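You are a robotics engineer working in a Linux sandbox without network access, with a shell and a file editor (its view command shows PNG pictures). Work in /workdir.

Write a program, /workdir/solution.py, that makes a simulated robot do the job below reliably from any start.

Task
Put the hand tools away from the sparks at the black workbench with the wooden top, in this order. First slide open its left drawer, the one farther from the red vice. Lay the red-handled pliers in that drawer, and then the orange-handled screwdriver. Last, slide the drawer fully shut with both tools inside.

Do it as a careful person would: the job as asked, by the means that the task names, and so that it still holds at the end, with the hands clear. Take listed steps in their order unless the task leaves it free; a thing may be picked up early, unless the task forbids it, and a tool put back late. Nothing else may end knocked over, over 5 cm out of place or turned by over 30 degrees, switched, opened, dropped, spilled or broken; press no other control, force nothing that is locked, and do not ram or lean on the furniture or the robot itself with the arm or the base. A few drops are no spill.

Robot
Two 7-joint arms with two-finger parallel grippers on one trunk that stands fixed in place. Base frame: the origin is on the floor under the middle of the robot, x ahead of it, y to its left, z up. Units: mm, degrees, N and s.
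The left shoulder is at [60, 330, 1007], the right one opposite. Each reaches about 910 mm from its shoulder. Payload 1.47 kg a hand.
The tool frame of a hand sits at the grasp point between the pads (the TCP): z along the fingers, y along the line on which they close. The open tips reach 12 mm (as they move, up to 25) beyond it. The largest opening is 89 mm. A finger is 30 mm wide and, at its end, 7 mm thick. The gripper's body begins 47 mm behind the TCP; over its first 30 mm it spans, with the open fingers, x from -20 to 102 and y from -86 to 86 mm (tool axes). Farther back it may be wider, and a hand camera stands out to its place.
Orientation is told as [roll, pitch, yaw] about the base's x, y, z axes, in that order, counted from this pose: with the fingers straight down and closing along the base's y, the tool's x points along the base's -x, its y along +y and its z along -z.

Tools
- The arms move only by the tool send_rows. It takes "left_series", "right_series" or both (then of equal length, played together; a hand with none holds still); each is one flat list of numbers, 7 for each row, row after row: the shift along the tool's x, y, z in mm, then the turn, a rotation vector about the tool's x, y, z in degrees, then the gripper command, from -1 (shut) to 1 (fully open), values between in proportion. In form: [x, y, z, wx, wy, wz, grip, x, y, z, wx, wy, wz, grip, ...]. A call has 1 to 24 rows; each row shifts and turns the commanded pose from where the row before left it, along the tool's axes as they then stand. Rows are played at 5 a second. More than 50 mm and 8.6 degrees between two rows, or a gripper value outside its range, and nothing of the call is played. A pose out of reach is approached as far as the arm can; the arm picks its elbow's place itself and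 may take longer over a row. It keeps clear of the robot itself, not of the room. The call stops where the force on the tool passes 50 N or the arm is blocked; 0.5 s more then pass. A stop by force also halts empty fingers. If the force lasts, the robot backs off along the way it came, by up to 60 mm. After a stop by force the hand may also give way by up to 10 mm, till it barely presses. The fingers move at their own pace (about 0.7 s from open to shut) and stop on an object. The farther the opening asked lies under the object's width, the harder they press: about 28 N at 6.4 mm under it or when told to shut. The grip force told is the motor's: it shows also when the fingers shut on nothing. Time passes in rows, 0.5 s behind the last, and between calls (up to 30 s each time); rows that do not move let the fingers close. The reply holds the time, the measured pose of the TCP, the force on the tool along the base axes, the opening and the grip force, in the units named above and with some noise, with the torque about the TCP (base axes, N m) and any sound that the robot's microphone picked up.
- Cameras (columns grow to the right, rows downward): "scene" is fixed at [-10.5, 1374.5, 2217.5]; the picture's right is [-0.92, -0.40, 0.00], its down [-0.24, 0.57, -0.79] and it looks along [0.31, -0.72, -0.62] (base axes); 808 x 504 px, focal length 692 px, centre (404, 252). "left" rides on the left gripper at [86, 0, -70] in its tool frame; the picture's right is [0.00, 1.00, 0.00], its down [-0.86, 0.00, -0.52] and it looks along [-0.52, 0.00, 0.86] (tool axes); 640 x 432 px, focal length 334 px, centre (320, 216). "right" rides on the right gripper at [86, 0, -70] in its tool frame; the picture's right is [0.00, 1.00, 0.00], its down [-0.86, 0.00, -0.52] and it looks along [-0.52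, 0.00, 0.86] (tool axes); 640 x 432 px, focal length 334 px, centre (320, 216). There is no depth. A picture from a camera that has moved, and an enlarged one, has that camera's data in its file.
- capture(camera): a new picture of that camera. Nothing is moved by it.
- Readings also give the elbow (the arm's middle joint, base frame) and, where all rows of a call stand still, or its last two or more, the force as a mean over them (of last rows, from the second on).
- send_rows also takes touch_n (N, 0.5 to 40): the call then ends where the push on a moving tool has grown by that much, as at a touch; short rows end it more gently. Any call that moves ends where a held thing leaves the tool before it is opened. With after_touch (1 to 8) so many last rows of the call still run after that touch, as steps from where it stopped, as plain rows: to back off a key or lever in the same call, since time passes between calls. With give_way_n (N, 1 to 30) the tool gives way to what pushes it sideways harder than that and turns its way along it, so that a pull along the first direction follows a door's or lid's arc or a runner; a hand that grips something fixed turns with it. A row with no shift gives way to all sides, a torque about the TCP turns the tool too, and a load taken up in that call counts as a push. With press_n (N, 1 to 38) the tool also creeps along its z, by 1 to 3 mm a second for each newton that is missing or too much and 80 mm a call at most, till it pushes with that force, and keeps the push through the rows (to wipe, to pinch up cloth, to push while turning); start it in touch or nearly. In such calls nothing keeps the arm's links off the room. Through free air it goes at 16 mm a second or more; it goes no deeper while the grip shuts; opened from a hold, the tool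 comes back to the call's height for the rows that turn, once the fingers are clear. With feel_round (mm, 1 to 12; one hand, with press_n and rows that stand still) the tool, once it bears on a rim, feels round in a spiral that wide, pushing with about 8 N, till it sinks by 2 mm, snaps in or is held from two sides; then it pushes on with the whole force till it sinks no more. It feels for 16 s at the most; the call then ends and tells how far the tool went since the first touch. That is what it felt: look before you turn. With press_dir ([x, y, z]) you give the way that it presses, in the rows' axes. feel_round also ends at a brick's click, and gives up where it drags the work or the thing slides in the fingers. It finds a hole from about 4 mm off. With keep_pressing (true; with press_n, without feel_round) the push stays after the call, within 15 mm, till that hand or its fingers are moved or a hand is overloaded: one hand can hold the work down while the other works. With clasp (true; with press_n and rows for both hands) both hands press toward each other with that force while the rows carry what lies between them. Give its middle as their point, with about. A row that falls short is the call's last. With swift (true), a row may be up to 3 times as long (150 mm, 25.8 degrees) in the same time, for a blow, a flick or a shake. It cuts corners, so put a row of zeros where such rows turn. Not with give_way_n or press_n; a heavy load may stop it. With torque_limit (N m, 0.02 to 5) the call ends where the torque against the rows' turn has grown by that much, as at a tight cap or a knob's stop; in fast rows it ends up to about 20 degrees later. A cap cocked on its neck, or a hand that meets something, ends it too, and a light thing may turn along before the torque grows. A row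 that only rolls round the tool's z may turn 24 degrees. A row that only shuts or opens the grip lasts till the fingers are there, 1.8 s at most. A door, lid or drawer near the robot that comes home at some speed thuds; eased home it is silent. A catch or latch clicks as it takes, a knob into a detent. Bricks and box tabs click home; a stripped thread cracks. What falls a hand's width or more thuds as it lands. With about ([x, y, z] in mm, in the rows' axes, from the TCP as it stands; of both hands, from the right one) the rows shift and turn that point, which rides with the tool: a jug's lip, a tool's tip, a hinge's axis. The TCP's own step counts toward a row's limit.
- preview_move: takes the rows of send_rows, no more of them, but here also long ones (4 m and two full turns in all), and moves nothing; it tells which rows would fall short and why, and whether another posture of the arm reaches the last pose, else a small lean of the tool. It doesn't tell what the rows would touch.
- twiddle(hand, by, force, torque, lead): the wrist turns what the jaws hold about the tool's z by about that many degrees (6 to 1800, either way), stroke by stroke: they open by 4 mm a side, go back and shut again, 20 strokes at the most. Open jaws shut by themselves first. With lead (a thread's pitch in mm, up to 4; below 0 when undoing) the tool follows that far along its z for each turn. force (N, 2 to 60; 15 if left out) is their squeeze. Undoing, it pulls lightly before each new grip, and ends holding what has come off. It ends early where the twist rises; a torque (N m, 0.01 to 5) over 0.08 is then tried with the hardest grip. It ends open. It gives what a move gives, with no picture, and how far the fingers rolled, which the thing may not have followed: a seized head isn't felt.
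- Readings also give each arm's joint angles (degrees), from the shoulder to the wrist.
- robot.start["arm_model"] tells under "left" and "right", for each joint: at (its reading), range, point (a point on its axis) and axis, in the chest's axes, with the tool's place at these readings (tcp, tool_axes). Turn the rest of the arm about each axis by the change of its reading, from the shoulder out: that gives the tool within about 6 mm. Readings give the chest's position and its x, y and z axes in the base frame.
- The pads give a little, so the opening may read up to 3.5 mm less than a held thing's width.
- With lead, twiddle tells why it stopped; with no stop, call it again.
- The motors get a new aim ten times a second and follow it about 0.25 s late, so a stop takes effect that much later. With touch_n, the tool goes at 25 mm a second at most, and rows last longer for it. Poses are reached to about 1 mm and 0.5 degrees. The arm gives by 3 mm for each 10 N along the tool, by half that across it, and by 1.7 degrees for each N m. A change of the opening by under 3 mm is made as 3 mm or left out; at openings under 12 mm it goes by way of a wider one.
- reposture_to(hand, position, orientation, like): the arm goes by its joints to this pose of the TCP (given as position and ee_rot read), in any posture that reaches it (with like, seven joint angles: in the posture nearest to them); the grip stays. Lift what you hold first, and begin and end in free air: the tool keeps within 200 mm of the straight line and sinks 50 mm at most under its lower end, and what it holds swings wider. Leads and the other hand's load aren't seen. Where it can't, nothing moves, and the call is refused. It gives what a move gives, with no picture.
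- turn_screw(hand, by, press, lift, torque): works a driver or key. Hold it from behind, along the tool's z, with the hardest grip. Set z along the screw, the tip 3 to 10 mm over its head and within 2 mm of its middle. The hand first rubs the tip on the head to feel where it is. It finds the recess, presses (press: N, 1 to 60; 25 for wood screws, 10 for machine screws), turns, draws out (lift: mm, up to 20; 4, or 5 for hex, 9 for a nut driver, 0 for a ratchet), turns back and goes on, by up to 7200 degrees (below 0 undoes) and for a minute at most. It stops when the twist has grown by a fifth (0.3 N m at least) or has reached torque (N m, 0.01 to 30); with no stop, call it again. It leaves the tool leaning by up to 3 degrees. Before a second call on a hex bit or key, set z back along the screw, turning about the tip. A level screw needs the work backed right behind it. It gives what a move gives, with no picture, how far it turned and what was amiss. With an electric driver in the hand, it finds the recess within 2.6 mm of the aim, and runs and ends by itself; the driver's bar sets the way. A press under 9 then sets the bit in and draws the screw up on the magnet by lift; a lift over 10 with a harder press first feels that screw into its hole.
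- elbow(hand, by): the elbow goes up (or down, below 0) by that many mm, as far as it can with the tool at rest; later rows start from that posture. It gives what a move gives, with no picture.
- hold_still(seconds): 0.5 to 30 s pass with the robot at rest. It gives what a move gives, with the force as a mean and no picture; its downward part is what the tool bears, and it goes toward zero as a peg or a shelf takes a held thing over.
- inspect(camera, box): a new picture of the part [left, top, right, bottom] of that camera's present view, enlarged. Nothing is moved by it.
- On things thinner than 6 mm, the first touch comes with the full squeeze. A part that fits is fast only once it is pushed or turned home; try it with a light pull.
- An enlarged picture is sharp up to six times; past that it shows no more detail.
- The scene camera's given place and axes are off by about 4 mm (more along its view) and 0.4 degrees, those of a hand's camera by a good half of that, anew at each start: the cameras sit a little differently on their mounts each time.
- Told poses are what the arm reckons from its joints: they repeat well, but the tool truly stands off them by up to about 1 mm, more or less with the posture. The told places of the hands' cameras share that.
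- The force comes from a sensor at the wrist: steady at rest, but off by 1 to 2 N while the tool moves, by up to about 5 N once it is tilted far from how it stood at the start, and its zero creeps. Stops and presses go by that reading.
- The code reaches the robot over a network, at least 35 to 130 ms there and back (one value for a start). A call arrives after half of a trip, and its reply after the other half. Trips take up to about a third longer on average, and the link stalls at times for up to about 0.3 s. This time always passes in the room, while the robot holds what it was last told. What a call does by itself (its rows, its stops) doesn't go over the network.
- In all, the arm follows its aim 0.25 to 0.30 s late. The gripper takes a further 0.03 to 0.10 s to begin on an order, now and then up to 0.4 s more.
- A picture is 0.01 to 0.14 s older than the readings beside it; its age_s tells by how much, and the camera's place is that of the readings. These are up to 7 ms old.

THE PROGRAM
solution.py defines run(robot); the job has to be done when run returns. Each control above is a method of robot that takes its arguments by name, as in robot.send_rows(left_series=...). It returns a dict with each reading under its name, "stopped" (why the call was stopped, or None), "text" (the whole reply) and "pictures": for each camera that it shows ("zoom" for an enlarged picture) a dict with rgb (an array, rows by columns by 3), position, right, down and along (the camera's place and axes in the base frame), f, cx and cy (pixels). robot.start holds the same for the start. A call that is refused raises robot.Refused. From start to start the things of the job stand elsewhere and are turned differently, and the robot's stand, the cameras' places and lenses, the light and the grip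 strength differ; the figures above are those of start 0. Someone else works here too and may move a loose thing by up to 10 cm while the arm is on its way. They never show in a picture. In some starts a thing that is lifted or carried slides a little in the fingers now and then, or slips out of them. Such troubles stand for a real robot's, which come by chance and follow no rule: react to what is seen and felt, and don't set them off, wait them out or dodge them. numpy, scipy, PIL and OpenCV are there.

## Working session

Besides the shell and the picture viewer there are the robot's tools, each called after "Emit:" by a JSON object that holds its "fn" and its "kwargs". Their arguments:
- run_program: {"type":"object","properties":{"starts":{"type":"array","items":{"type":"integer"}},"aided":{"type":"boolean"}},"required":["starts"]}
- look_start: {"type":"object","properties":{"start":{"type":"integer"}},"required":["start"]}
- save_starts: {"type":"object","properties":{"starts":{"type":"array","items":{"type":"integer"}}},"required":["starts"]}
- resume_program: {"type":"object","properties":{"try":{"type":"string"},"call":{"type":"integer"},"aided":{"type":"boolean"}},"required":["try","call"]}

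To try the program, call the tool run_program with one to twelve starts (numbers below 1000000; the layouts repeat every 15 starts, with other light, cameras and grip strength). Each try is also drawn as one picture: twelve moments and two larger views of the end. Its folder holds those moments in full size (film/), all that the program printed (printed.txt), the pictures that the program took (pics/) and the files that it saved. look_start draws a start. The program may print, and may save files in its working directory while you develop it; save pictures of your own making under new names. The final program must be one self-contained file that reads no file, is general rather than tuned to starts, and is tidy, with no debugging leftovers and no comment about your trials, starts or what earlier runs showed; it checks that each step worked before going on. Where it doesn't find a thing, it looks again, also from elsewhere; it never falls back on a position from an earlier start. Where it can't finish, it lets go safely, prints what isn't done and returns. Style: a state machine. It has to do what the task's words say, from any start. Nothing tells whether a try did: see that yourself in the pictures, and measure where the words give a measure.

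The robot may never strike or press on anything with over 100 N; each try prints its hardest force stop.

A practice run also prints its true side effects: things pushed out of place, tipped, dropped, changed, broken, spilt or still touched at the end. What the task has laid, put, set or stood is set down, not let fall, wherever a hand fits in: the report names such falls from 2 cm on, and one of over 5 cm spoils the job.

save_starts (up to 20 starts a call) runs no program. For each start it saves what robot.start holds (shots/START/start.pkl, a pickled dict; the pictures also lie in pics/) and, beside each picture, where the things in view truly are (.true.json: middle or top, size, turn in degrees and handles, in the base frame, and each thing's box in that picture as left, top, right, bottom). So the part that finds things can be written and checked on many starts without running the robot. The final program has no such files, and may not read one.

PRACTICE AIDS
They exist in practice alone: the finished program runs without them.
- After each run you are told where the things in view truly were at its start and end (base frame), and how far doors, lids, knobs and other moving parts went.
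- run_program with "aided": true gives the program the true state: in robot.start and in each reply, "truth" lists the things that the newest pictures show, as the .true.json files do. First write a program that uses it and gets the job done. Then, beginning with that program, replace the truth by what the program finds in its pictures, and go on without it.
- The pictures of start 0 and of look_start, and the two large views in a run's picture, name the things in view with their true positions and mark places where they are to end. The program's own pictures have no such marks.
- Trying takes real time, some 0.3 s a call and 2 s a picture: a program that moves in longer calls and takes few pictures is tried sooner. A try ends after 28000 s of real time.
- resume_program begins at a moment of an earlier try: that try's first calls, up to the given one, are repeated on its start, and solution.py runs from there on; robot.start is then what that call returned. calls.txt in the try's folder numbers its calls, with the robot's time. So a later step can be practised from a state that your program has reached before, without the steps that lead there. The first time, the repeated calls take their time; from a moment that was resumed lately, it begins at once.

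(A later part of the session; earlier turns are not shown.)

```bash
cd /workdir && ls && wc -l src/*.py solution.py && cat build.sh && ls dev runs | head -100
```

```text
__pycache__
build.sh
dev
pics
runs
shots
solution.py
src
src_017
src_v1
start0
summ.py
   102 src/a_head.py
   102 src/b_arm.py
   273 src/c_vision.py
   339 src/d_plan.py
   107 src/e_rig.py
   454 src/f_job.py
  1377 solution.py
  2754 total
#!/bin/bash
cd /workdir; cat src/a_head.py src/b_arm.py src/c_vision.py src/d_plan.py src/e_rig.py src/f_job.py > solution.py
for f in "$@"; do cat dev/$f.py >> solution.py; done
python3 -m py_compile solution.py && wc -l solution.py
dev:
base0.py
berr.py
c1.py
cl.py
exp_drag.py
h1.py
h2.py
hset.py
hset2.py
hset3.py
hset4.py
inject.py
k1.py
k2.py
kin.py
lay.py
lib.py
light.py
mont.py
moves.py
o1.py
o2.py
o3.py
p1.py
p2.py
p3.py
p4.py
review.py
sub.py
t1.py
trace.py
u.py
v1.py
v2.py
w1.py
w2.py

runs:
002_start0
003_start0
004_start0
005_start0
006_start0
006_start1
006_start2
007_start1
007_start10
007_start11
007_start12
007_start13
007_start3
007_start4
007_start5
007_start6
007_start7
007_start8
007_start9
008_start11
008_start12
008_start14
008_start3
008_start4
008_start7
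009_start15
009_start16
009_start17
009_start19
009_start20
009_start21
009_start22
009_start23
009_start24
009_start25
009_start26
009_start28
016_start1005
016_start1008
016_start1010
016_start1027
016_start1051
016_start1072
016_start1085
016_start1095
016_start1096
016_start1102
016_start1117
016_start24
017_start112
017_start33
017_start37
017_start41
017_start48
017_start52
017_start56
017_start63
017_start67
017_start71
017_start82
017_start97
```

```bash
cd /workdir && cat src/a_head.py src/b_arm.py
```

```text
"""Open the workbench's left drawer, lay the pliers and then the screwdriver in it, and shut it.

Lengths are in mm, angles in degrees, forces in N. The bench's own axes have their origin on the
floor under the top's front edge, at the left drawer's middle: x into the bench, y to its left.
"""
import functools
import itertools
from collections import Counter, namedtuple

import cv2
import numpy as np
from scipy.spatial.transform import Rotation

UP = np.array([0.0, 0.0, 1.0])

# The make of the bench, in its own axes.
TOP_Z, UNDERSIDE_Z = 900.0, 866.0
TOP_DEPTH, LEFT_END, RIGHT_END = 650.0, 420.0, -1080.0
FRONT_X, FRONT_THICKNESS = 54.0, 18.0
DRAWER_HALF, DRAWER_INNER_HALF = 312.0, 280.0
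DRAWER_FLOOR_Z, DRAWER_RIM_Z = 747.0, 858.0
BAR_X, BAR_Z = 15.0, 799.5
VICE_Y = RIGHT_END + 280


class Trouble(Exception):
    """A step did not work; the state machine decides what comes next."""


# ---------------------------------------------------------------- geometry

Pose = namedtuple("Pose", "p R")


def turn(axis, degrees):
    """The matrix of a turn about a unit axis."""
    x, y, z = axis
    cross = np.array([[0.0, -z, y], [z, 0.0, -x], [-y, x, 0.0]])
    angle = np.radians(degrees)
    return np.eye(3) + np.sin(angle) * cross + (1.0 - np.cos(angle)) * cross @ cross


def heading(yaw):
    return np.array([np.cos(np.radians(yaw)), np.sin(np.radians(yaw)), 0.0])


def bearing(vector):
    return float(np.degrees(np.arctan2(vector[1], vector[0])))


def wrap(degrees):
    return (degrees + 180.0) % 360.0 - 180.0


def ramp(value, low, high):
    return np.clip((value - low) / (high - low), 0.0, 1.0)


def shifted(pose, shift):
    return Pose(pose.p + shift, pose.R)


def placed(balls, pose):
    """Balls (x, y, z, radius) given in a pose's axes, in the base frame."""
    return np.c_[balls[:, :3] @ pose.R.T + pose.p, balls[:, 3]]


def hand_down(yaw, pitch=0.0, roll=0.0):
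    """Fingers down with the camera towards yaw; pitch swings the fingers towards the camera's side."""
    return turn(UP, yaw) @ turn((1, 0, 0), roll) @ turn((0, 1, 0), -pitch) @ np.diag([1.0, -1.0, -1.0])


def between(start, poses, step, swing):
    """Poses along straight legs from start through the given ones, at most step and swing apart."""
    result = []
    for end in poses:
        spin = Rotation.from_matrix(start.R.T @ end.R).as_rotvec()
        count = max(1, int(np.ceil(max(np.linalg.norm(end.p - start.p) / step,
                                       np.degrees(np.linalg.norm(spin)) / swing))))
        for part in np.arange(1, count + 1) / count:
            result.append(Pose(start.p + part * (end.p - start.p),
                               start.R @ Rotation.from_rotvec(part * spin).as_matrix()))
        start = end
    return result


class Place(namedtuple("Place", "x y z yaw")):
    """Upright axes in the base frame: where a thing lies and how it is turned."""

    def to_base(self, points):
        return np.asarray(points, float) @ self.R.T + self.p

    def to_local(self, points):
        return (np.asarray(points, float) - self.p) @ self.R

    @property
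    def p(self):
        return np.array(self[:3])

    @property
    def R(self):
        return turn(UP, self.yaw)


# ---------------------------------------------------------------- the arms

def tip_reach(opening):
    """How far the finger tips stand beyond the TCP; they swing forward as they shut."""
    return 25.0 - 55.0 * (1.0 - np.sqrt(1.0 - ((opening / 2 - 8.7) / 55.0) ** 2))


def finger_balls(opening):
    return np.array([[x, side * (opening / 2 + out), tip_reach(opening) - back, radius]
                     for side in (-1, 1) for x in (-7, 7)
                     for back, out, radius in ((7, 3, 8), (21, 4, 9), (36, 7, 11), (56, 13, 12))])


def hand_balls(opening):
    knuckle = 52 + 0.26 * opening
    return np.array([[0, knuckle, -58, 13], [0, -knuckle, -58, 13], [0, 22, -72, 28], [0, -22, -72, 28],
                     [0, 15, -115, 42], [0, -15, -115, 42], [-50, 0, -112, 30], [88, 0, -72, 22],
                     [55, 0, -105, 15], [0, 0, -170, 44], [0, 0, -240, 48]])


class Arm:
    """Kinematics of one arm and its outline as balls (x, y, z, radius)."""

    def __init__(self, start, name):
        model = start["arm_model"][name]
        chest, chest_axes = np.array(start["chest position"]), np.array(start["chest axes"])
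        self.name = name
        self.zero = np.array(model["at"])
        self.low, self.high = np.array(model["range"]).T
        self.points = np.array(model["point"]) @ chest_axes + chest
        self.axes = np.array(model["axis"]) @ chest_axes
        self.axes /= np.linalg.norm(self.axes, axis=1, keepdims=True)
        self.tool = Pose(np.array(model["tcp"]) @ chest_axes + chest, (np.array(model["tool_axes"]) @ chest_axes).T)
        self.shoulder = self.points[0]
        self.sense = np.sign(self.axes[0, 2])
        self.side = np.sign(self.shoulder[1])

    def forward(self, joints):
        """The tool's pose, and a point on each joint's axis and that axis."""
        R, shift = np.eye(3), np.zeros(3)
        points, axes = np.empty((7, 3)), np.empty((7, 3))
        for i in range(7):
            points[i], axes[i] = R @ self.points[i] + shift, R @ self.axes[i]
            R = R @ turn(self.axes[i], joints[i] - self.zero[i])
            shift = points[i] - R @ self.points[i]
        return Pose(R @ self.tool.p + shift, R @ self.tool.R), points, axes

    def solve(self, pose, joints, rounds=12):
        """The least change of the joints that reaches the pose, or None."""
        for _ in range(rounds):
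            now, points, axes = self.forward(joints)
            error = np.r_[pose.p - now.p, 200 * Rotation.from_matrix(pose.R @ now.R.T).as_rotvec()]
            if np.linalg.norm(error) < 0.5:
                return joints
            jacobian = np.vstack([np.cross(axes, now.p - points).T, 200 * axes.T])
            change = np.degrees(jacobian.T @ np.linalg.solve(jacobian @ jacobian.T + 60 * np.eye(6), error))
            joints = np.clip(joints + change * min(1.0, 25 / np.abs(change).max()), self.low, self.high)
        return None

    def comfortable(self, joints, margin):
        """Away from the joints' ends by the margin, the elbow up and not stretched straight."""
        return (np.all(joints > self.low + margin) and np.all(joints < self.high - margin)
                and joints[3] > 16 + 4 * margin and abs(joints[2]) < 100)

    def within_reach(self, pose):
        """Whether the wrist, which stands 76 mm off the tool's axis, can be got there at all."""
        wrist = pose.p - 247 * pose.R[:, 2] - self.shoulder
        along = wrist @ pose.R[:, 2]
        return np.hypot(along, np.sqrt(max(0.0, wrist @ wrist - along ** 2)) - 76) < 645

    def postures(self, pose, margin):
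        """Comfortable sets of joint angles for a pose."""
        wrist = pose.p - 247 * pose.R[:, 2] - self.shoulder
        found = []
        if not self.within_reach(pose):
            return found
        for twist in (0, 110, -110):
            seed = np.array([self.sense * bearing(wrist), 0, 0, 110, twist, 60, 0.0])
            now, _, axes = self.forward(seed)
            seed[6] = np.clip(np.degrees(np.arctan2(np.cross(now.R[:, 0], pose.R[:, 0]) @ axes[6],
                                                    now.R[:, 0] @ pose.R[:, 0])), -150, 150)
            joints = self.solve(pose, seed, rounds=30)
            if joints is not None and self.comfortable(joints, margin):
                if all(np.abs(joints - other).max() > 40 for other in found):
                    found.append(joints)
        return found

    def outline(self, joints, opening):
        """Balls round the fingers, round the hand and wrist, round the forearm and round the upper arm."""
        pose, points, axes = self.forward(joints)
        wrist = [[*(points[4] + offset * axes[5]), 52] for offset in (-40, 40)]
        back = -self.sense * axes[4]
        forearm = [[*(points[4] + length * back), 60] for length in (85, 170, 255)] + [[*points[3], 90]]
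        upper = [[*(points[1] + part * (points[2] - points[1])), 75] for part in (0.35, 0.7)]
        return (placed(finger_balls(opening), pose), np.vstack([placed(hand_balls(opening), pose), wrist]),
                np.array(forearm), np.array(upper))

    def post(self):
        """Balls round the part of the arm that only turns on the spot."""
        return np.array([[*(self.shoulder - drop * UP), radius] for drop, radius in ((0, 115), (100, 85), (200, 65))])
```

```bash
cd /workdir && cat src/c_vision.py
```

```text
# ---------------------------------------------------------------- seeing

def patch(xs, ys, z=0.0):
    return np.array([[x, y, z] for x in xs for y in ys], float)


def mirrored(points):
    points = np.array(points, float)
    return np.vstack([points, points * [1, -1, 1]])


def colour_ratios(rgb):
    """How much redder than green, and greener than blue, each pixel is."""
    level = np.log(rgb + 8.0)
    return level[..., 0] - level[..., 1], level[..., 1] - level[..., 2]


def colour_cast(picture):
    """A camera's tint, taken from the greyest large part of a picture of the room."""
    rgb = cv2.GaussianBlur(picture["rgb"].astype(np.float32), (0, 0), 2)
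    u, v = colour_ratios(rgb[(rgb.min(axis=2) > 50) & (rgb.max(axis=2) < 245)])
    grey = (u + v > np.percentile(u + v, 5)) & (u + v < np.percentile(u + v, 30))
    return float(np.median(u[grey])), float(np.median(v[grey]))


class View:
    """A picture as maps of how red, orange, wooden ... each pixel is; NaN where the robot hides the room."""

    def __init__(self, picture, cast, balls, hand=None):
        self.position = np.array(picture["position"], float)
        self.axes = np.array([picture["right"], picture["down"], picture["along"]], float)
        self.focal, self.centre = picture["f"], np.array([picture["cx"], picture["cy"]]) + 1  # maps get a rim
        rgb = cv2.GaussianBlur(picture["rgb"].astype(np.float32), (0, 0), 0.7)
        u, v = colour_ratios(rgb)
        u, v = u - cast[0], v - cast[1]
        light = np.log(rgb.mean(axis=2) + 20)
        lit = ramp(rgb[..., 0], 35, 60)
        warm = cv2.GaussianBlur(u + v, (0, 0), 1.2)
        burnt = rgb[..., 0] > 0.94 * np.percentile(rgb[..., 0], 99)
        around = cv2.medianBlur(np.ascontiguousarray(picture["rgb"]), 51).astype(np.float32)
        wood = ramp(warm, 0.11, 0.18) * ramp(warm, 0.6, 0.45) * ramp(rgb[..., 0], 60, 90)
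        wood[burnt & (warm < 0.18)] = np.nan
        maps = {
            "red": ramp(u - 0.8 * np.maximum(v, 0), 0.25, 0.45) * lit,
            "orange": ramp(u, 0.2, 0.33) * ramp(v, 0.18, 0.3) * lit,
            "dull": ramp(rgb.max(axis=2), 170, 120) * ramp(u + v, 0.3, 0.15),
            "wood": wood,
            "bare": cv2.erode(np.nan_to_num(wood, nan=1), np.ones((5, 5))),
            "odd": ramp(np.abs(np.log((rgb + 20) / (around + 20))).sum(axis=2)
                        + 3 * np.abs(v + cast[1] - colour_ratios(around)[1]), 0.3, 0.8),
            "glint": ramp(light - cv2.morphologyEx(light, cv2.MORPH_OPEN, np.ones((13, 13))), 0.12, 0.55),
            "light": light,
        }
        self.maps = {name: np.pad(maps[name].astype(np.float32), 1, constant_values=np.nan) for name in maps}
        self.hide(balls, hand)

    def hide(self, balls, hand=None):
        """Blank out what lies behind these balls, and behind the fingers of the hand (pose, opening)."""
        mask = np.zeros(self.maps["light"].shape, np.uint8)
        pixels, depths = self.project(balls[:, :3])
        for pixel, depth, ball in zip(pixels, depths, balls):
            if depth > 2 * ball[3]:
                radius = self.focal * ball[3] * np.linalg.norm(ball[:3] - self.position) / depth ** 2
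                cv2.circle(mask, tuple(int(c) for c in pixel), round(1.1 * radius), 1, -1)
        if hand is not None:
            pose, opening = hand
            inner, tip = opening / 2 - 2, tip_reach(opening) + 1
            blocks = [((-16, 15), (inner, inner + 12), (tip - 45, tip)),
                      ((-16, 15), (inner, inner + 22), (tip - 70, tip - 38))]
            for side, block in itertools.product((-1, 1), blocks):
                corners = np.array(list(itertools.product(*block))) * [1, side, 1]
                hull = cv2.convexHull(self.project(corners @ pose.R.T + pose.p)[0].astype(np.int32))
                cv2.fillConvexPoly(mask, hull, 1)
        for values in self.maps.values():
            values[mask > 0] = np.nan

    def project(self, points):
        local = (points - self.position) @ self.axes.T
        depth = np.maximum(local[..., 2], 1e-3)
        return self.centre + self.focal * local[..., :2] / depth[..., None], depth

    def read(self, name, points):
        """A map's values where these points of the room show."""
        values = self.maps[name]
        pixels = self.project(points)[0]
        return values[np.clip(pixels[..., 1], 0, values.shape[0] - 1).astype(int),
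                      np.clip(pixels[..., 0], 0, values.shape[1] - 1).astype(int)]


def mean_seen(values, least):
    """The mean of the last axis without its NaNs; if under the share least is seen, it fades to zero."""
    return np.nansum(values, axis=-1) / np.maximum(np.isfinite(values).sum(axis=-1), least * values.shape[-1])


def scores_at(view, looks, origins, yaw):
    """How well a model, a list of (map, points, weight), suits the picture at each of these origins."""
    R = turn(UP, yaw)
    return sum(weight * mean_seen(view.read(name, origins[:, None] + points @ R.T), 0.6)
               for name, points, weight in looks)


def best_match(view, looks, around, reach, step, swing, notch):
    """Try a model on a grid of places round a guess; the best score and place."""
    offsets = np.arange(-reach, reach + step / 2, step)
    origins = patch(offsets, offsets) + around.p
    best = (-np.inf, around)
    for yaw in around.yaw + np.arange(-swing, swing + notch / 2, notch):
        scores = scores_at(view, looks, origins, yaw)
        if scores.max() > best[0]:
            best = (scores.max(), Place(*origins[scores > scores.max() - 1e-3].mean(axis=0), wrap(yaw)))
    return best


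# A tool is carried by the first of its holds; the others serve to draw it to where that one can be got at.
Tool = namedtuple("Tool", "name colour area looks coloured_at body middle axis_height holds release")
Hold = namedtuple("Hold", "at width opening rolls skews")
Fit = namedtuple("Fit", "score place tool")


def pliers(spread):
    """The pliers, nose towards +x, with each leg swung out by so many degrees about the hinge."""
    hinge = np.array([46.0, 0.0, 0.0])
    spine = [(-83, 20.5), (-72, 21), (-60, 21), (-48, 21), (-36, 20.3), (-24, 19.2), (-12, 17.8), (0, 16), (9, 15)]

    def legs(points):
        return mirrored((np.array(points, float) - hinge) @ turn(UP, -spread).T + hinge)

    looks = [("red", legs([[x, y + dy, 0] for x, y in spine for dy in (-3.5, 3.5)]), 1.0),
             ("red", legs([[x, y + dy, 0] for x, y in spine for dy in (-11, 11)]), -0.6),
             ("red", legs(patch((-97, -92, 21, 26), (15, 20))), -0.3),
             ("odd", legs(patch(range(36, 85, 8), (-5,))), 0.15),
             ("odd", patch(range(-157, -108, 8), (-5, 5)), -0.15)]
    body = legs([[x, y, 0] for x, y in spine + [(22, 10), (34, 6), (46, 6), (58, -5), (70, -4), (81, -2)]])
    holds = [Hold(at=spread - 4, width=51, opening=76 + 2 * spread, rolls=(0,), skews=range(-24, 25, 12)),
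             Hold(at=66, width=19, opening=46 + spread, rolls=(0,), skews=range(-48, 49, 12)),
             Hold(at=-62, width=54, opening=78, rolls=(0,), skews=range(-12, 13, 12) if spread < 3 else ())]
    return Tool(name="pliers", colour="red", area=(500, 7000), looks=looks, coloured_at=-36,
                body=np.c_[body, np.full(len(body), 7)], middle=0, axis_height=7, holds=holds, release=68)


def screwdriver():
    """The screwdriver, from its handle's middle with the tip towards +x."""
    looks = [("orange", patch((-47, -43, -39), (-10, -7, 7, 10), 5), 0.3),
             ("orange", patch((32, 37, 42, 47), (-8, -3, 3, 8), 5), 0.3),
             ("dull", patch(range(-30, 25, 6), (-11, 0, 11), 5), 0.35),
             ("orange", patch(range(-30, 25, 6), (0,), 10), -0.2),
             ("orange", patch((30, 32, 34), (-6, 0, 6), 5), 0.1),
             ("orange", patch((-34, -32, -30), (-6, 0, 6), 5), -0.1),
             ("orange", mirrored([[-44, 20, 0], [-58, 5, 0], [58, 7, 0], [34, 17, 0], [40, 17, 0], [46, 17, 0]]), -0.3),
             ("odd", patch(range(60, 145, 8), (0,)), 0.15),
             ("odd", patch(range(-140, -55, 8), (0,)), -0.15)]
    body = [[x, 0, 0, 15.5] for x in range(-39, 40, 13)] + [[x, 0, -3, 4] for x in range(58, 149, 10)]
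    holds = [Hold(at=2, width=32, opening=60, rolls=range(-16, 17, 8), skews=range(-32, 33, 16)),
             Hold(at=-40, width=29, opening=56, rolls=(0,), skews=range(-32, 33, 16)),
             Hold(at=75, width=7, opening=36, rolls=(0,), skews=range(-48, 49, 16)),
             Hold(at=120, width=7, opening=36, rolls=(0,), skews=range(-48, 49, 16))]
    return Tool(name="screwdriver", colour="orange", area=(80, 2500), looks=looks, coloured_at=0,
                body=np.array(body), middle=50, axis_height=15.5, holds=holds, release=52)


# The tools in the order of the task, each in all the shapes that it can take.
TOOLS = {"pliers": [pliers(spread) for spread in range(0, 19, 2)], "screwdriver": [screwdriver()]}

_BOW = [(0, 0), (0, 12), (1, 24), (2, 36), (4, 46), (9, 56), (20, 62), (32, 63)]
HANDLE_LOOKS = [("glint", mirrored([[x + dx, y, 0] for x, y in _BOW for dx in (-2.5, 0, 2.5)]), 1.0),
                ("glint", mirrored([[x + dx, y, 0] for x, y in _BOW[:5] for dx in (-14, 14)]), -0.7),
                ("glint", mirrored(patch((-3, 0, 3, 6), (80, 90))), -0.8)]


def best_fit(fits):
    return max((fit for fit in fits if fit), key=lambda fit: fit.score, default=None)


def refine_tool(view, shapes, guess, reach):
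    """Fit a tool near a guess, either way round and in each of its shapes."""
    def fit(tools, places, *grid):
        return best_fit(Fit(*best_match(view, tool.looks, place, *grid), tool) for tool in tools for place in places)

    _, rough, tool = fit(shapes[::3], [guess], reach, 5, 180, 8)
    flipped = Place(*rough.to_base([2 * tool.coloured_at, 0, 0]), rough.yaw + 180)
    return fit(shapes, [fit(shapes, [rough, flipped], 8, 2, 9, 3).place], 2, 1, 3, 1)


def find_tool(view, name, bench, xs, ys, surface):
    """Search a level area of the bench (ranges in its axes) for a tool; its fit, or None."""
    def in_area(fit):
        x, y, _ = bench.to_local(fit.place.to_base([tool.coloured_at, 0, 0]))
        return xs[0] < x < xs[1] and ys[0] < y < ys[1]

    step, tool = 3, TOOLS[name][0]
    if surface < TOP_Z:
        x, _, z = bench.to_local(view.position)
        xs = xs[0], min(xs[1], *(-x * (edge - surface) / (z - edge) for edge in (TOP_Z, UNDERSIDE_Z)))
    if xs[1] - xs[0] < 20:
        return None
    grid = np.broadcast_arrays(np.arange(*xs, step)[:, None], np.arange(*ys, step), surface + tool.axis_height)
    cells = bench.to_base(np.stack(grid, axis=-1))
    coloured = view.read(tool.colour, cells) > 0.5
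    count, labels = cv2.connectedComponents(cv2.dilate(coloured.astype(np.uint8), np.ones((15, 15))))
    blobs = [cells[coloured & (labels == label)] for label in range(1, count)]
    fits = [refine_tool(view, TOOLS[name], Place(*blob.mean(axis=0), 0.0), 55)
            for blob in sorted(blobs, key=len, reverse=True)[:8]
            if tool.area[0] < len(blob) * step ** 2 < tool.area[1]]
    return best_fit(fit for fit in fits if fit.score > 0.65 and in_area(fit))


def find_clutter(views, bench, body):
    """Upright boxes round what stands on the top near a tool's body: where two pictures show no wood and none does."""
    step, heights = 5, np.arange(8, 80, 10)
    offsets = np.arange(-240, 241, step)
    feet = patch(offsets + body[:, 0].mean(), offsets + body[:, 1].mean(), TOP_Z)
    bare = np.array([view.read("bare", feet[:, None] + heights[:, None] * UP) for view in views])
    filled = np.logical_and.accumulate(~(bare > 0.3).any(axis=0), axis=1) & (np.isfinite(bare).sum(axis=0) > 1)
    x, y, _ = bench.to_local(feet).T
    off_tool = (np.linalg.norm(feet[:, None, :2] - body[:, :2], axis=2) - body[:, 3]).min(axis=1) > 10
    tops = (filled * (heights + 5)).max(axis=1) * (off_tool & (x > 15) & (y < LEFT_END - 15))
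    tops = cv2.morphologyEx(tops.astype(np.uint8).reshape(len(offsets), -1), cv2.MORPH_OPEN, np.ones((3, 3))).ravel()
    corner = [step, step, 0]
    return np.stack([feet - corner, feet + corner + tops[:, None] * UP], axis=1)[tops > 0]


def find_bench(views):
    """Fit the rectangle of the top to where all pictures show wood at its height; its score and the bench's axes."""
    step, half = 10, 2000
    line = np.arange(-half, half, step)
    cells = np.stack(np.broadcast_arrays(line[None], line[:, None], TOP_Z), axis=-1)
    wood = np.array([view.read("wood", cells) for view in views])
    seen = np.isfinite(wood).any(axis=0)
    evidence = (mean_seen(np.moveaxis(wood, 0, -1), 1e-3) + np.nan_to_num(wood, nan=1).min(axis=0) - 1) * seen
    depth, length = int(TOP_DEPTH / step), int((LEFT_END - RIGHT_END) / step)
    middle = half // step
    best = (-np.inf, None)
    for yaw in np.arange(-100, 100, 1.0):
        turned = cv2.warpAffine(evidence.astype(np.float32), cv2.getRotationMatrix2D((middle, middle), yaw, 1),
                                evidence.shape)
        inside = cv2.boxFilter(turned, -1, (depth, length), anchor=(0, 0), normalize=False)
        border = cv2.boxFilter(turned, -1, (depth + 12, length + 12), anchor=(6, 6), normalize=False) - inside
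        scores = (inside - border)[:-length, middle + 20:middle + 120] / (depth * length)
        row, column = np.unravel_index(scores.argmax(), scores.shape)
        if scores.max() > best[0]:
            corner = np.array([column + 20 - 0.5, row - middle - 0.5, 0]) * step
            best = (scores.max(), Place(*(turn(UP, yaw) @ (corner - [0, RIGHT_END, 0])), yaw))
    return best


def find_front_edge(view, bench):
    """Fit the line where the top's wooden edge ends above the black drawer front; the corrected axes or None."""
    xs, ys = np.arange(-60, 90, 0.5), np.arange(-450, LEFT_END - 40, 6.0)
    light = view.read("light", bench.to_base(np.stack(np.broadcast_arrays(xs[None], ys[:, None], UNDERSIDE_Z), -1)))
    light = cv2.blur(light, (3, 1))
    rise = np.nan_to_num(np.minimum(light[:, 32:] - light[:, :-32], light[:, 22:-10] - light[:, 10:-22]))
    rows = np.flatnonzero(rise.max(axis=1) > 0.6)
    if len(rows) < 25:
        return None
    edge = np.array([xs[16:-16][rise[row] > 0.8 * rise[row].max()].mean() for row in rows])
    ys = ys[rows]
    far = len(rows) // 2
    slope = np.median((edge[far:] - edge[:-far]) / (ys[far:] - ys[:-far]))
    near = np.abs(edge - slope * ys - np.median(edge - slope * ys)) < 3
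    if near.sum() < 25:
        return None
    slope, offset = np.polyfit(ys[near], edge[near], 1)
    return Place(*bench.to_base([offset, 0, 0]), bench.yaw - np.degrees(np.arctan(slope)))


def find_handle(view, bench, pulled, sideways=10):
    """The handle's middle in the bench's axes, or None. Away from the supposed travel it takes a clearer fit."""
    offsets = patch(range(-80, 81, 2), range(-sideways, sideways + 1, 2))
    places = offsets + [BAR_X - pulled, 0, BAR_Z]
    scores = scores_at(view, HANDLE_LOOKS, bench.to_base(places), bench.yaw) - 0.2 * (np.abs(offsets[:, 0]) > 15)
    return places[scores > scores.max() - 0.02].mean(axis=0) if scores.max() > 0.25 else None
```

```bash
cd /workdir && cat src/d_plan.py src/e_rig.py
```

```text
# ---------------------------------------------------------------- planning

LOOKOUT = np.array([0.0, -35, 0, 95, 0, 60, 0])
# The robot's base plate, mast and head, as pairs of corners.
STAND = np.array([[[-160, -460, 0], [160, 460, 740]], [[-150, -45, 740], [-60, 45, 1420]],
                  [[-150, -110, 1420], [20, 110, 1640]]], float)
NO_BOXES = np.zeros((0, 2, 3))


def box_gap(balls, boxes):
    """The least distance between balls and boxes (pairs of corners)."""
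    outside = np.maximum(boxes[:, 0] - balls[:, None, :3], balls[:, None, :3] - boxes[:, 1]).clip(min=0)
    return (np.linalg.norm(outside, axis=2) - balls[:, 3:]).min(initial=np.inf)


def ball_gap(first, second):
    return (np.linalg.norm(first[:, None, :3] - second[:, :3], axis=2) - first[:, 3:] - second[:, 3]).min()


def bench_boxes(pulled, headroom=0.0):
    """The bench in its own axes with the drawer pulled out so far, and headroom for the things on it."""
    face = FRONT_X - pulled
    return np.array([
        [[0, RIGHT_END, UNDERSIDE_Z], [TOP_DEPTH, LEFT_END, TOP_Z + headroom]],
        [[FRONT_X - 5, RIGHT_END, 0], [TOP_DEPTH, LEFT_END, UNDERSIDE_Z]],
        [[-130, RIGHT_END + 70, 760], [180, VICE_Y, 1080]],
        [[TOP_DEPTH, -3000, 0], [TOP_DEPTH + 500, 3000, 3000]],
        [[face, -DRAWER_HALF, 730], [face + FRONT_THICKNESS, DRAWER_HALF, DRAWER_RIM_Z]],
        [[face, DRAWER_INNER_HALF, 730], [FRONT_X, DRAWER_HALF, DRAWER_RIM_Z]],
        [[face, -DRAWER_HALF, 730], [FRONT_X, -DRAWER_INNER_HALF, DRAWER_RIM_Z]],
        [[face, -DRAWER_HALF, 730], [FRONT_X, DRAWER_HALF, DRAWER_FLOOR_Z + headroom]],
        [[BAR_X - pulled - 6, -70, BAR_Z - 7], [face, 70, BAR_Z + 7]]], float)


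class Planner:
    """Plays an arm's moves through beforehand, against the bench, the things on it and the rest of the robot."""

    def __init__(self, arm, bench, pulled, other_balls, margin, clutter=NO_BOXES):
        self.arm, self.bench, self.pulled, self.other = arm, bench, pulled, other_balls
        self.margin, self.clutter = margin, clutter

    def brushes(self, balls):
        """Whether one of these balls meets a thing on the top."""
        return box_gap(balls[balls[:, 2] - balls[:, 3] < TOP_Z + 90], self.clutter) < 0

    def postures(self, pose):
        """The postures for a pose in free air."""
        return [joints for joints in self.arm.postures(pose, self.margin) if self.clear(joints, 89, roaming=True)]

    def clear(self, joints, opening, roaming=False, pulled=None):
        """At work the fingers may meet the bench and the hand come near it; roaming, all keeps well off."""
        fingers, hand, forearm, upper = self.arm.outline(joints, opening)
        front = np.vstack([fingers, hand])
        moving = np.vstack([front, forearm])
        if (ball_gap(front, np.vstack([self.arm.post(), upper])) < 5 or box_gap(moving, STAND) < 10
                or ball_gap(np.vstack([moving, upper]), self.other) < 15 or self.brushes(front)):
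            return False
        if self.bench is None:
            return (front[:, 2] - front[:, 3]).min() > TOP_Z + 130
        balls = moving if roaming else np.vstack([hand, forearm])
        balls = np.c_[self.bench.to_local(balls[:, :3]), balls[:, 3]]
        boxes = bench_boxes(self.pulled if pulled is None else pulled, 60.0 if roaming else 0.0)
        return box_gap(balls, boxes) > (20 if roaming else 4)

    def trace(self, joints, poses, opening, pulled=None):
        """The joints after following straight legs through the poses, or None where that is not safe."""
        for pose in between(self.arm.forward(joints)[0], poses, 35, 12):
            after = self.arm.solve(pose, joints)
            if (after is None or np.abs(after - joints).max() > 30 or not self.arm.comfortable(after, self.margin)
                    or not self.clear(after, opening, pulled=pulled)):
                return None
            joints = after
        return joints

    def route(self, start, goal, opening):
        """Joint angles to pass through on a free way from start to goal, or None."""
        def raised(joints):
            return np.r_[joints[0], LOOKOUT[1:4], joints[4:]]

        def free(first, second):
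            count = int(np.abs(second - first).max() / 3) + 2
            return all(self.clear(joints, opening, roaming=np.abs(joints - start).max() > 6)
                       for joints in np.linspace(first, second, count)[1:])

        middle = raised((start + goal) / 2)
        scatter = np.random.default_rng(0).normal(size=(60, 7)) * [35, 20, 25, 25, 50, 35, 50]
        detours = np.clip(middle + scatter, self.arm.low + 10, self.arm.high - 10)
        options = [[], [middle], [raised(goal)], [raised(start)], [raised(start), raised(goal)]]
        for vias in options + [[detour] for detour in detours]:
            stops = [start] + vias + [goal]
            if all(free(first, second) for first, second in zip(stops, stops[1:])):
                return stops[1:]
        return None

    def viewpoints(self, mount, target, direction, distance):
        """Postures in which the hand camera, mounted so on the tool, looks along direction at the target."""
        across = heading(self.bench.yaw + 90)
        found = []
        for roll in (0, 180, 25, -25, 155, -155, 55, -55, 125, -125):
            right = turn(direction, roll) @ (across - direction * (across @ direction))
            right /= np.linalg.norm(right)
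            camera = turn(right, -6) @ np.c_[right, np.cross(direction, right), direction]
            R = camera @ mount.R.T
            pose = Pose(target - distance * direction - R @ mount.p, R)
            found += self.postures(pose)
            if found and roll in (180, -155):
                break
        return found


HANDLE_OPENING = 36.0
FLAT_TILT = 8.0
TILT_AT = 130.0
OPEN_ENOUGH = 245

HandleGrip = namedtuple("HandleGrip", "side slant tilt")


def handle_pose(bench, grip, pulled, tilt, back=0.0):
    """The fingers above and below the handle's bar, tilted down round it and slanted along it."""
    R = (turn(UP, bench.yaw) @ turn((0, 1, 0), tilt) @ turn(UP, grip.slant)
         @ np.array([[0, 0, 1], [grip.side, 0, 0], [0, grip.side, 0]], float))
    back += 2 + 0.1 * (tilt + abs(grip.slant))
    return Pose(bench.to_base([BAR_X - pulled, 0, BAR_Z]) - back * R[:, 2], R)


def handle_tilt(grip, pulled):
    """Under the top's overhang the hand has to lie flat; out in the open it may steepen."""
    return grip.tilt if pulled > TILT_AT else FLAT_TILT


def handle_approach(bench, grip, pulled):
    """Three poses: in free air, before the handle and at it."""
    tilt = handle_tilt(grip, pulled)
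    above = handle_pose(bench, grip, pulled, max(tilt, 40), back=50)
    room = np.clip(110 - pulled, 0, 70)
    return [shifted(above, (TOP_Z + 80 - above.p[2]) * UP - room * heading(bench.yaw)),
            handle_pose(bench, grip, pulled, tilt, back=50), handle_pose(bench, grip, pulled, tilt)]


def free_pulls(bench):
    """The travels, the longest first, that leave room for a hand in the drawer and keep it off the robot's stand."""
    def gap(pulled):
        face = bench.to_base(patch((FRONT_X - pulled,), np.linspace(-DRAWER_HALF, DRAWER_HALF, 30), 735))
        return box_gap(np.c_[face, np.zeros(len(face))], STAND)

    return [pulled for pulled in range(300, OPEN_ENOUGH, -10) if gap(pulled) > 8] or [OPEN_ENOUGH + 5]


def plan_stroke(planners, start, ends):
    """Ways to slide the drawer from start to one of ends, the best first: planner, first posture, grip and end."""
    for end, (tilt, slant) in itertools.product(ends, sorted(
            itertools.product((FLAT_TILT, 30, 50), (0, -15, 15, -30, 30)), key=lambda c: c[0] + abs(c[1]))):
        for planner, side in itertools.product(planners, (1, -1)):
            grip = HandleGrip(side, slant, tilt)
            for joints in planner.postures(handle_approach(planner.bench, grip, start)[0]):
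                if stroke_is_safe(planner, joints, grip, start, end):
                    yield planner, joints, grip, end


def stroke_is_safe(planner, joints, grip, start, end):
    bench = planner.bench
    first, last = handle_tilt(grip, start), handle_tilt(grip, end)
    stages = [(TILT_AT, first), (TILT_AT, last)] * (first != last) + [(end, last)]
    stroke = [handle_pose(bench, grip, *stage) for stage in stages]
    for poses, pulled in ((handle_approach(bench, grip, start), start), (stroke, 0.0),
                          (handle_approach(bench, grip, end)[::-1], end)):
        joints = planner.trace(joints, poses, HANDLE_OPENING, pulled)
        if joints is None:
            return False
    return True


HOVER_Z = TOP_Z + 125
CARRY_HEIGHT = 85.0
# A tool crosses the top's edge only this near to the drawer's middle.
OVER_DRAWER = 170.0
# Manners of carrying it, the best first: how far it keeps inside that edge till then, and how far it may be turned.
MANNERS = ((90, 130), (90, 330), (60, 330), (30, 330))

Grasp = namedtuple("Grasp", "hold facing skew pitch roll")
Carry = namedtuple("Carry", "slot swing early inside")


def tips_lead(R, opening, direction):
    """How far the foremost corner of the finger tips lies beyond the TCP in this direction."""
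    corners = patch((-15, 15), (-opening / 2 - 7, opening / 2 + 7), tip_reach(opening))
    return (corners @ R.T @ direction).max()


def grasp_opening(tool, grasp):
    return min(89.0, tool.holds[grasp.hold].opening + 0.6 * abs(grasp.skew))


def grasp_pose(tool, place, grasp):
    """The fingers either side of a tool, their tips just clear of the top as they shut."""
    hold = tool.holds[grasp.hold]
    R = hand_down(place.yaw + grasp.facing + grasp.skew, grasp.pitch, grasp.roll)
    openings = np.linspace(hold.width, grasp_opening(tool, grasp), 4)
    z = TOP_Z + 0.5 + max(tips_lead(R, opening, -UP) for opening in openings)
    contact = R[:, 0] * -0.2 * grasp.pitch
    contact = contact + R[:, 2] * (TOP_Z + tool.axis_height - z - contact[2]) / R[2, 2]
    middle = place.to_base([hold.at, 0, 0]) - contact
    return Pose(np.array([middle[0], middle[1], z]), R)


def as_gripped(tool, place, grasp):
    """Where a tool lies once the shutting fingers have squared it up."""
    at, yaw = tool.holds[grasp.hold].at, place.yaw + grasp.skew
    return Place(*(place.to_base([at, 0, 0]) - at * heading(yaw)), yaw)


def draw_back(arm, point):
    """The step towards the shoulder that keeps a rising hand within reach."""
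    outward = point - arm.shoulder
    return -np.clip(np.hypot(*outward[:2]) - 610, 0, 55) * heading(bearing(outward))


def way_up(arm, pose):
    """The poses from a hand on the top or in the drawer up into free air."""
    back = draw_back(arm, pose.p)
    if pose.p[2] > TOP_Z:
        return [shifted(pose, max(0.0, HOVER_Z - pose.p[2]) * UP + back)]
    return [shifted(pose, (TOP_Z + 30 - pose.p[2]) * UP), shifted(pose, (HOVER_Z - pose.p[2]) * UP + back)]


def grasp_approach(arm, tool, place, grasp):
    """Three poses: in free air, with the finger tips just above the tool, and at the grasp."""
    pose = grasp_pose(tool, place, grasp)
    near = shifted(pose, (2 * tool.axis_height + 12) / pose.R[2, 2] * pose.R[:, 2])
    return way_up(arm, near) + [near, pose]


def carry_path(planner, tool, place, carry, held):
    """The poses from a grasp, over the top and then over the drawer only, down to the drawer's floor."""
    bench = planner.bench
    anchor = place.to_base([tool.holds[0].at, 0, 0]) * [1, 1, 0] + TOP_Z * UP
    start = bench.to_local(anchor)
    lifted = bench.to_local(anchor + CARRY_HEIGHT * UP + draw_back(planner.arm, anchor))
    if abs(lifted[1]) > OVER_DRAWER:
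        lifted[0] = max(lifted[0], carry.inside)
    edge = np.array([min(lifted[0], carry.inside), np.clip(lifted[1], -OVER_DRAWER, OVER_DRAWER), lifted[2]])
    slot = np.array([(FRONT_X + FRONT_THICKNESS - planner.pulled) / 2, carry.slot, lifted[2]])
    slot -= heading(place.yaw + carry.swing - bench.yaw) * (tool.middle - tool.holds[0].at)

    def pose_at(point, swing):
        R = turn(UP, swing)
        return Pose(bench.to_base(point) + R @ (held.p - anchor), R @ held.R)

    part_way = carry.early * carry.swing
    poses = [pose_at(start + 10 * UP, 0), pose_at(lifted, 0)]
    for first, second, swings in ((lifted, edge, (0, part_way)), (edge, slot, (part_way, carry.swing))):
        poses += [pose_at(first + part * (second - first), np.interp(part, (0, 1), swings))
                  for part in (0.25, 0.5, 0.75, 1)]
    return poses + [pose_at([slot[0], slot[1], DRAWER_FLOOR_Z], carry.swing)]


def sweeps_clear(planner, tool, place, shifts):
    """Whether a tool can be moved by one shift after the other without meeting a thing."""
    stops = between(place, [shifted(place, shift) for shift in shifts], 12, 90)
    return not any(planner.brushes(placed(tool.body, stop)) for stop in [place] + stops)


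def plan_carry(planner, joints, tool, place, slots, manners=MANNERS):
    """The poses of a carry that the arm can make from the grasp that it has at these joints, or None."""
    arm = planner.arm
    held = arm.forward(joints)[0]
    square = [wrap(planner.bench.yaw + side - place.yaw) for side in (90, -90)]
    swings = sorted((abs(swing + lap) + 5 * abs(askew), swing + lap + askew)
                    for swing in square for lap in (-360, 0, 360) for askew in (0, -20, 20)
                    if abs(joints[6] - arm.sense * (swing + lap)) < 230)
    for (inside, most), (effort, swing), slot in itertools.product(manners, swings, slots):
        if effort > most:
            continue
        paths = [carry_path(planner, tool, place, Carry(slot, swing, early, inside), held) for early in (1, 0.5, 0)]
        paths = [poses for poses in paths if all(arm.within_reach(pose) for pose in poses)]
        if (paths and sweeps_clear(planner, tool, place, [pose.p - held.p for pose in paths[0][:2]])
                and any(planner.clear(end, tool.release) for end in arm.postures(paths[0][-1], planner.margin))):
            for poses in paths:
                if planner.trace(joints, poses + way_up(arm, poses[-1]), tool.release) is not None:
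                    return poses
    return None


def ways_in(planner, tool, place, grasp):
    """For each posture in which the arm can come down to a grasp, its joints in free air and at the tool."""
    poses, opening = grasp_approach(planner.arm, tool, place, grasp), grasp_opening(tool, grasp)
    if (not all(planner.arm.within_reach(pose) for pose in poses)
            or planner.brushes(placed(finger_balls(opening), poses[-1]))
            or planner.brushes(placed(tool.body, as_gripped(tool, place, grasp)))):
        return []
    ways = [(first, planner.trace(first, poses, opening)) for first in planner.postures(poses[0])]
    return [(first, joints) for first, joints in ways if joints is not None]


def grasps_at(tool, hold):
    options = (0, 180), tool.holds[hold].skews, range(0, 49, 8), tool.holds[hold].rolls
    return [Grasp(hold, *style) for style in itertools.product(*options)]


def awkwardness(grasp):
    return abs(grasp.skew) + grasp.pitch + 2.5 * abs(grasp.roll)


def plan_pick(planners, tool, place, slots):
    """Ways to take a tool to the drawer, square grasps and plain carries first: planner, first posture and grasp."""
    ways = functools.cache(lambda planner, grasp: ways_in(planner, tool, place, grasp))
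    for manner, planner, grasp in sorted(itertools.product(MANNERS, planners, grasps_at(tool, 0)),
                                         key=lambda option: 25 * MANNERS.index(option[0]) + awkwardness(option[2])):
        for first, joints in ways(planner, grasp):
            if plan_carry(planner, joints, tool, as_gripped(tool, place, grasp), slots, [manner]):
                yield planner, first, grasp


def useful_shifts(planner, tool, place):
    """Free ways for a tool over the top, those first that bring it well clear of other things and within reach."""
    def merit(shift):
        grip = placed(tool.body, shifted(place, shift))[np.abs(tool.body[:, 0] - tool.holds[0].at) < 30]
        distance = np.linalg.norm(grip[:, :3].mean(axis=0) - planner.arm.shoulder)
        return min(box_gap(grip, planner.clutter), 60) - 0.4 * max(distance, 620) - 0.1 * np.linalg.norm(shift)

    shifts = [length * heading(place.yaw + way) for length in (60, 100) for way in range(0, 360, 30)]
    shifts = [shift for shift in shifts if merit(shift) > merit(0 * shift) and sweeps_clear(planner, tool, place, [shift])
              and planner.bench.to_local(place.p + shift)[0] > 90]
    return sorted(shifts, key=merit, reverse=True)[:4]


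def plan_draw(planners, tool, place):
    """Ways to take a tool by an end and draw it to a better place: planner, first posture, grasp and shift."""
    grasps = [grasp for hold in range(1, len(tool.holds)) for grasp in grasps_at(tool, hold)]
    for grasp, planner in itertools.product(sorted(grasps, key=awkwardness), planners):
        for first, joints in ways_in(planner, tool, place, grasp):
            for shift in useful_shifts(planner, tool, as_gripped(tool, place, grasp)):
                end = shifted(grasp_pose(tool, place, grasp), shift)
                if planner.trace(joints, [end] + way_up(planner.arm, end), grasp_opening(tool, grasp)) is not None:
                    yield planner, first, grasp, shift
                    break


# ---------------------------------------------------------------- driving the robot

LEVEL = np.diag([-1.0, 1.0, -1.0])


class Rig:
    """The robot's controls in terms of poses in the base frame, and its latest readings."""

    def __init__(self, robot):
        self.robot = robot
        self.readings = dict(robot.start)
        self.arms = [Arm(robot.start, name) for name in ("left", "right")]
        self.aims = {arm.name: self.pose(arm) for arm in self.arms}
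        self.grips = {arm.name: self.opening(arm) for arm in self.arms}
        pictures = robot.start["pictures"]
        self.casts = {camera: colour_cast(picture) for camera, picture in pictures.items()}
        self.mounts = {}
        for arm in self.arms:
            picture, tool = pictures[arm.name], self.pose(arm)
            self.mounts[arm.name] = Pose((picture["position"] - tool.p) @ tool.R,
                                         tool.R.T @ np.c_[picture["right"], picture["down"], picture["along"]])

    def pose(self, arm):
        turned = Rotation.from_euler("xyz", self.readings[arm.name + "_ee_rot"], degrees=True)
        return Pose(np.array(self.readings[arm.name + "_position"], float), turned.as_matrix() @ LEVEL)

    def joints(self, arm):
        return np.array(self.readings[arm.name + "_joint angles"], float)

    def opening(self, arm):
        return self.readings[arm.name + "_opening"]

    def lag(self, arm):
        return np.linalg.norm(self.pose(arm).p - self.aims[arm.name].p)

    def balls(self, arms):
        return np.vstack([balls for arm in arms
                          for balls in arm.outline(self.joints(arm), self.opening(arm)) + (arm.post(),)])

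    def other(self, arm):
        return [each for each in self.arms if each is not arm]

    def view_of(self, camera, picture):
        carrier = next((arm for arm in self.arms if arm.name == camera), None)
        hand = carrier and (self.pose(carrier), self.opening(carrier))
        return View(picture, self.casts[camera], self.balls(self.other(carrier)), hand)

    def look(self, camera):
        return self.view_of(camera, self.robot.capture(camera=camera)["pictures"][camera])

    def _command(self, control, **arguments):
        try:
            reply = control(**arguments)
        except self.robot.Refused as refusal:
            raise Trouble(f"the robot refused the move ({refusal})") from None
        self.readings.update(reply)
        return reply["stopped"] or ("out of reach" in reply["text"] and "the pose is out of reach")

    def _play(self, arm, rows, **options):
        grip = float(np.clip(self.grips[arm.name] / 44.5 - 1, -1, 1))
        series = [float(value) for row in rows for value in (*row, grip)]
        stopped = self._command(self.robot.send_rows, **{arm.name + "_series": series}, **options)
        if stopped:
            self.aims[arm.name] = self.pose(arm)
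        return stopped

    def set_grip(self, arm, opening):
        self.grips[arm.name] = opening
        self._play(arm, [np.zeros(6)])

    def feel(self, arm, poses, step=5.0, swing=4.0, **options):
        """Follow straight legs through the poses; why the arm stopped on the way, if it did."""
        path = between(self.aims[arm.name], poses, step, swing)
        for first in range(0, len(path), 24):
            rows = []
            for pose in path[first:first + 24]:
                aim = self.aims[arm.name]
                rows.append([*((pose.p - aim.p) @ aim.R),
                             *Rotation.from_matrix(aim.R.T @ pose.R).as_rotvec(degrees=True)])
                self.aims[arm.name] = pose
            stopped = self._play(arm, rows, **options)
            if stopped:
                return stopped
        return None

    def move(self, arm, poses, step=30.0, swing=7.0, **options):
        """As feel, where nothing is expected to be in the way."""
        stopped = self.feel(arm, poses, step, swing, **options)
        if stopped or self.lag(arm) > 12:
            self.aims[arm.name] = self.pose(arm)
            raise Trouble(stopped or "the hand fell short of its aim")

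    def reposture(self, arm, goal):
        """Go straight in the joints, in stretches short enough for the tool not to swing wide."""
        start = self.joints(arm)
        count = int(np.ceil((np.abs(goal - start) / [50, 35, 50, 45, 70, 60, 150]).max()))
        for joints in np.linspace(start, goal, count + 1)[1:]:
            pose = arm.forward(joints)[0]
            orientation = Rotation.from_matrix(pose.R @ LEVEL).as_euler("xyz", degrees=True)
            stopped = self._command(self.robot.reposture_to, hand=arm.name, position=pose.p.tolist(),
                                    orientation=orientation.tolist(), like=joints.tolist())
            self.aims[arm.name] = pose
            if stopped or self.lag(arm) > 12:
                self.aims[arm.name] = self.pose(arm)
                raise Trouble(stopped or "the arm did not arrive")
```

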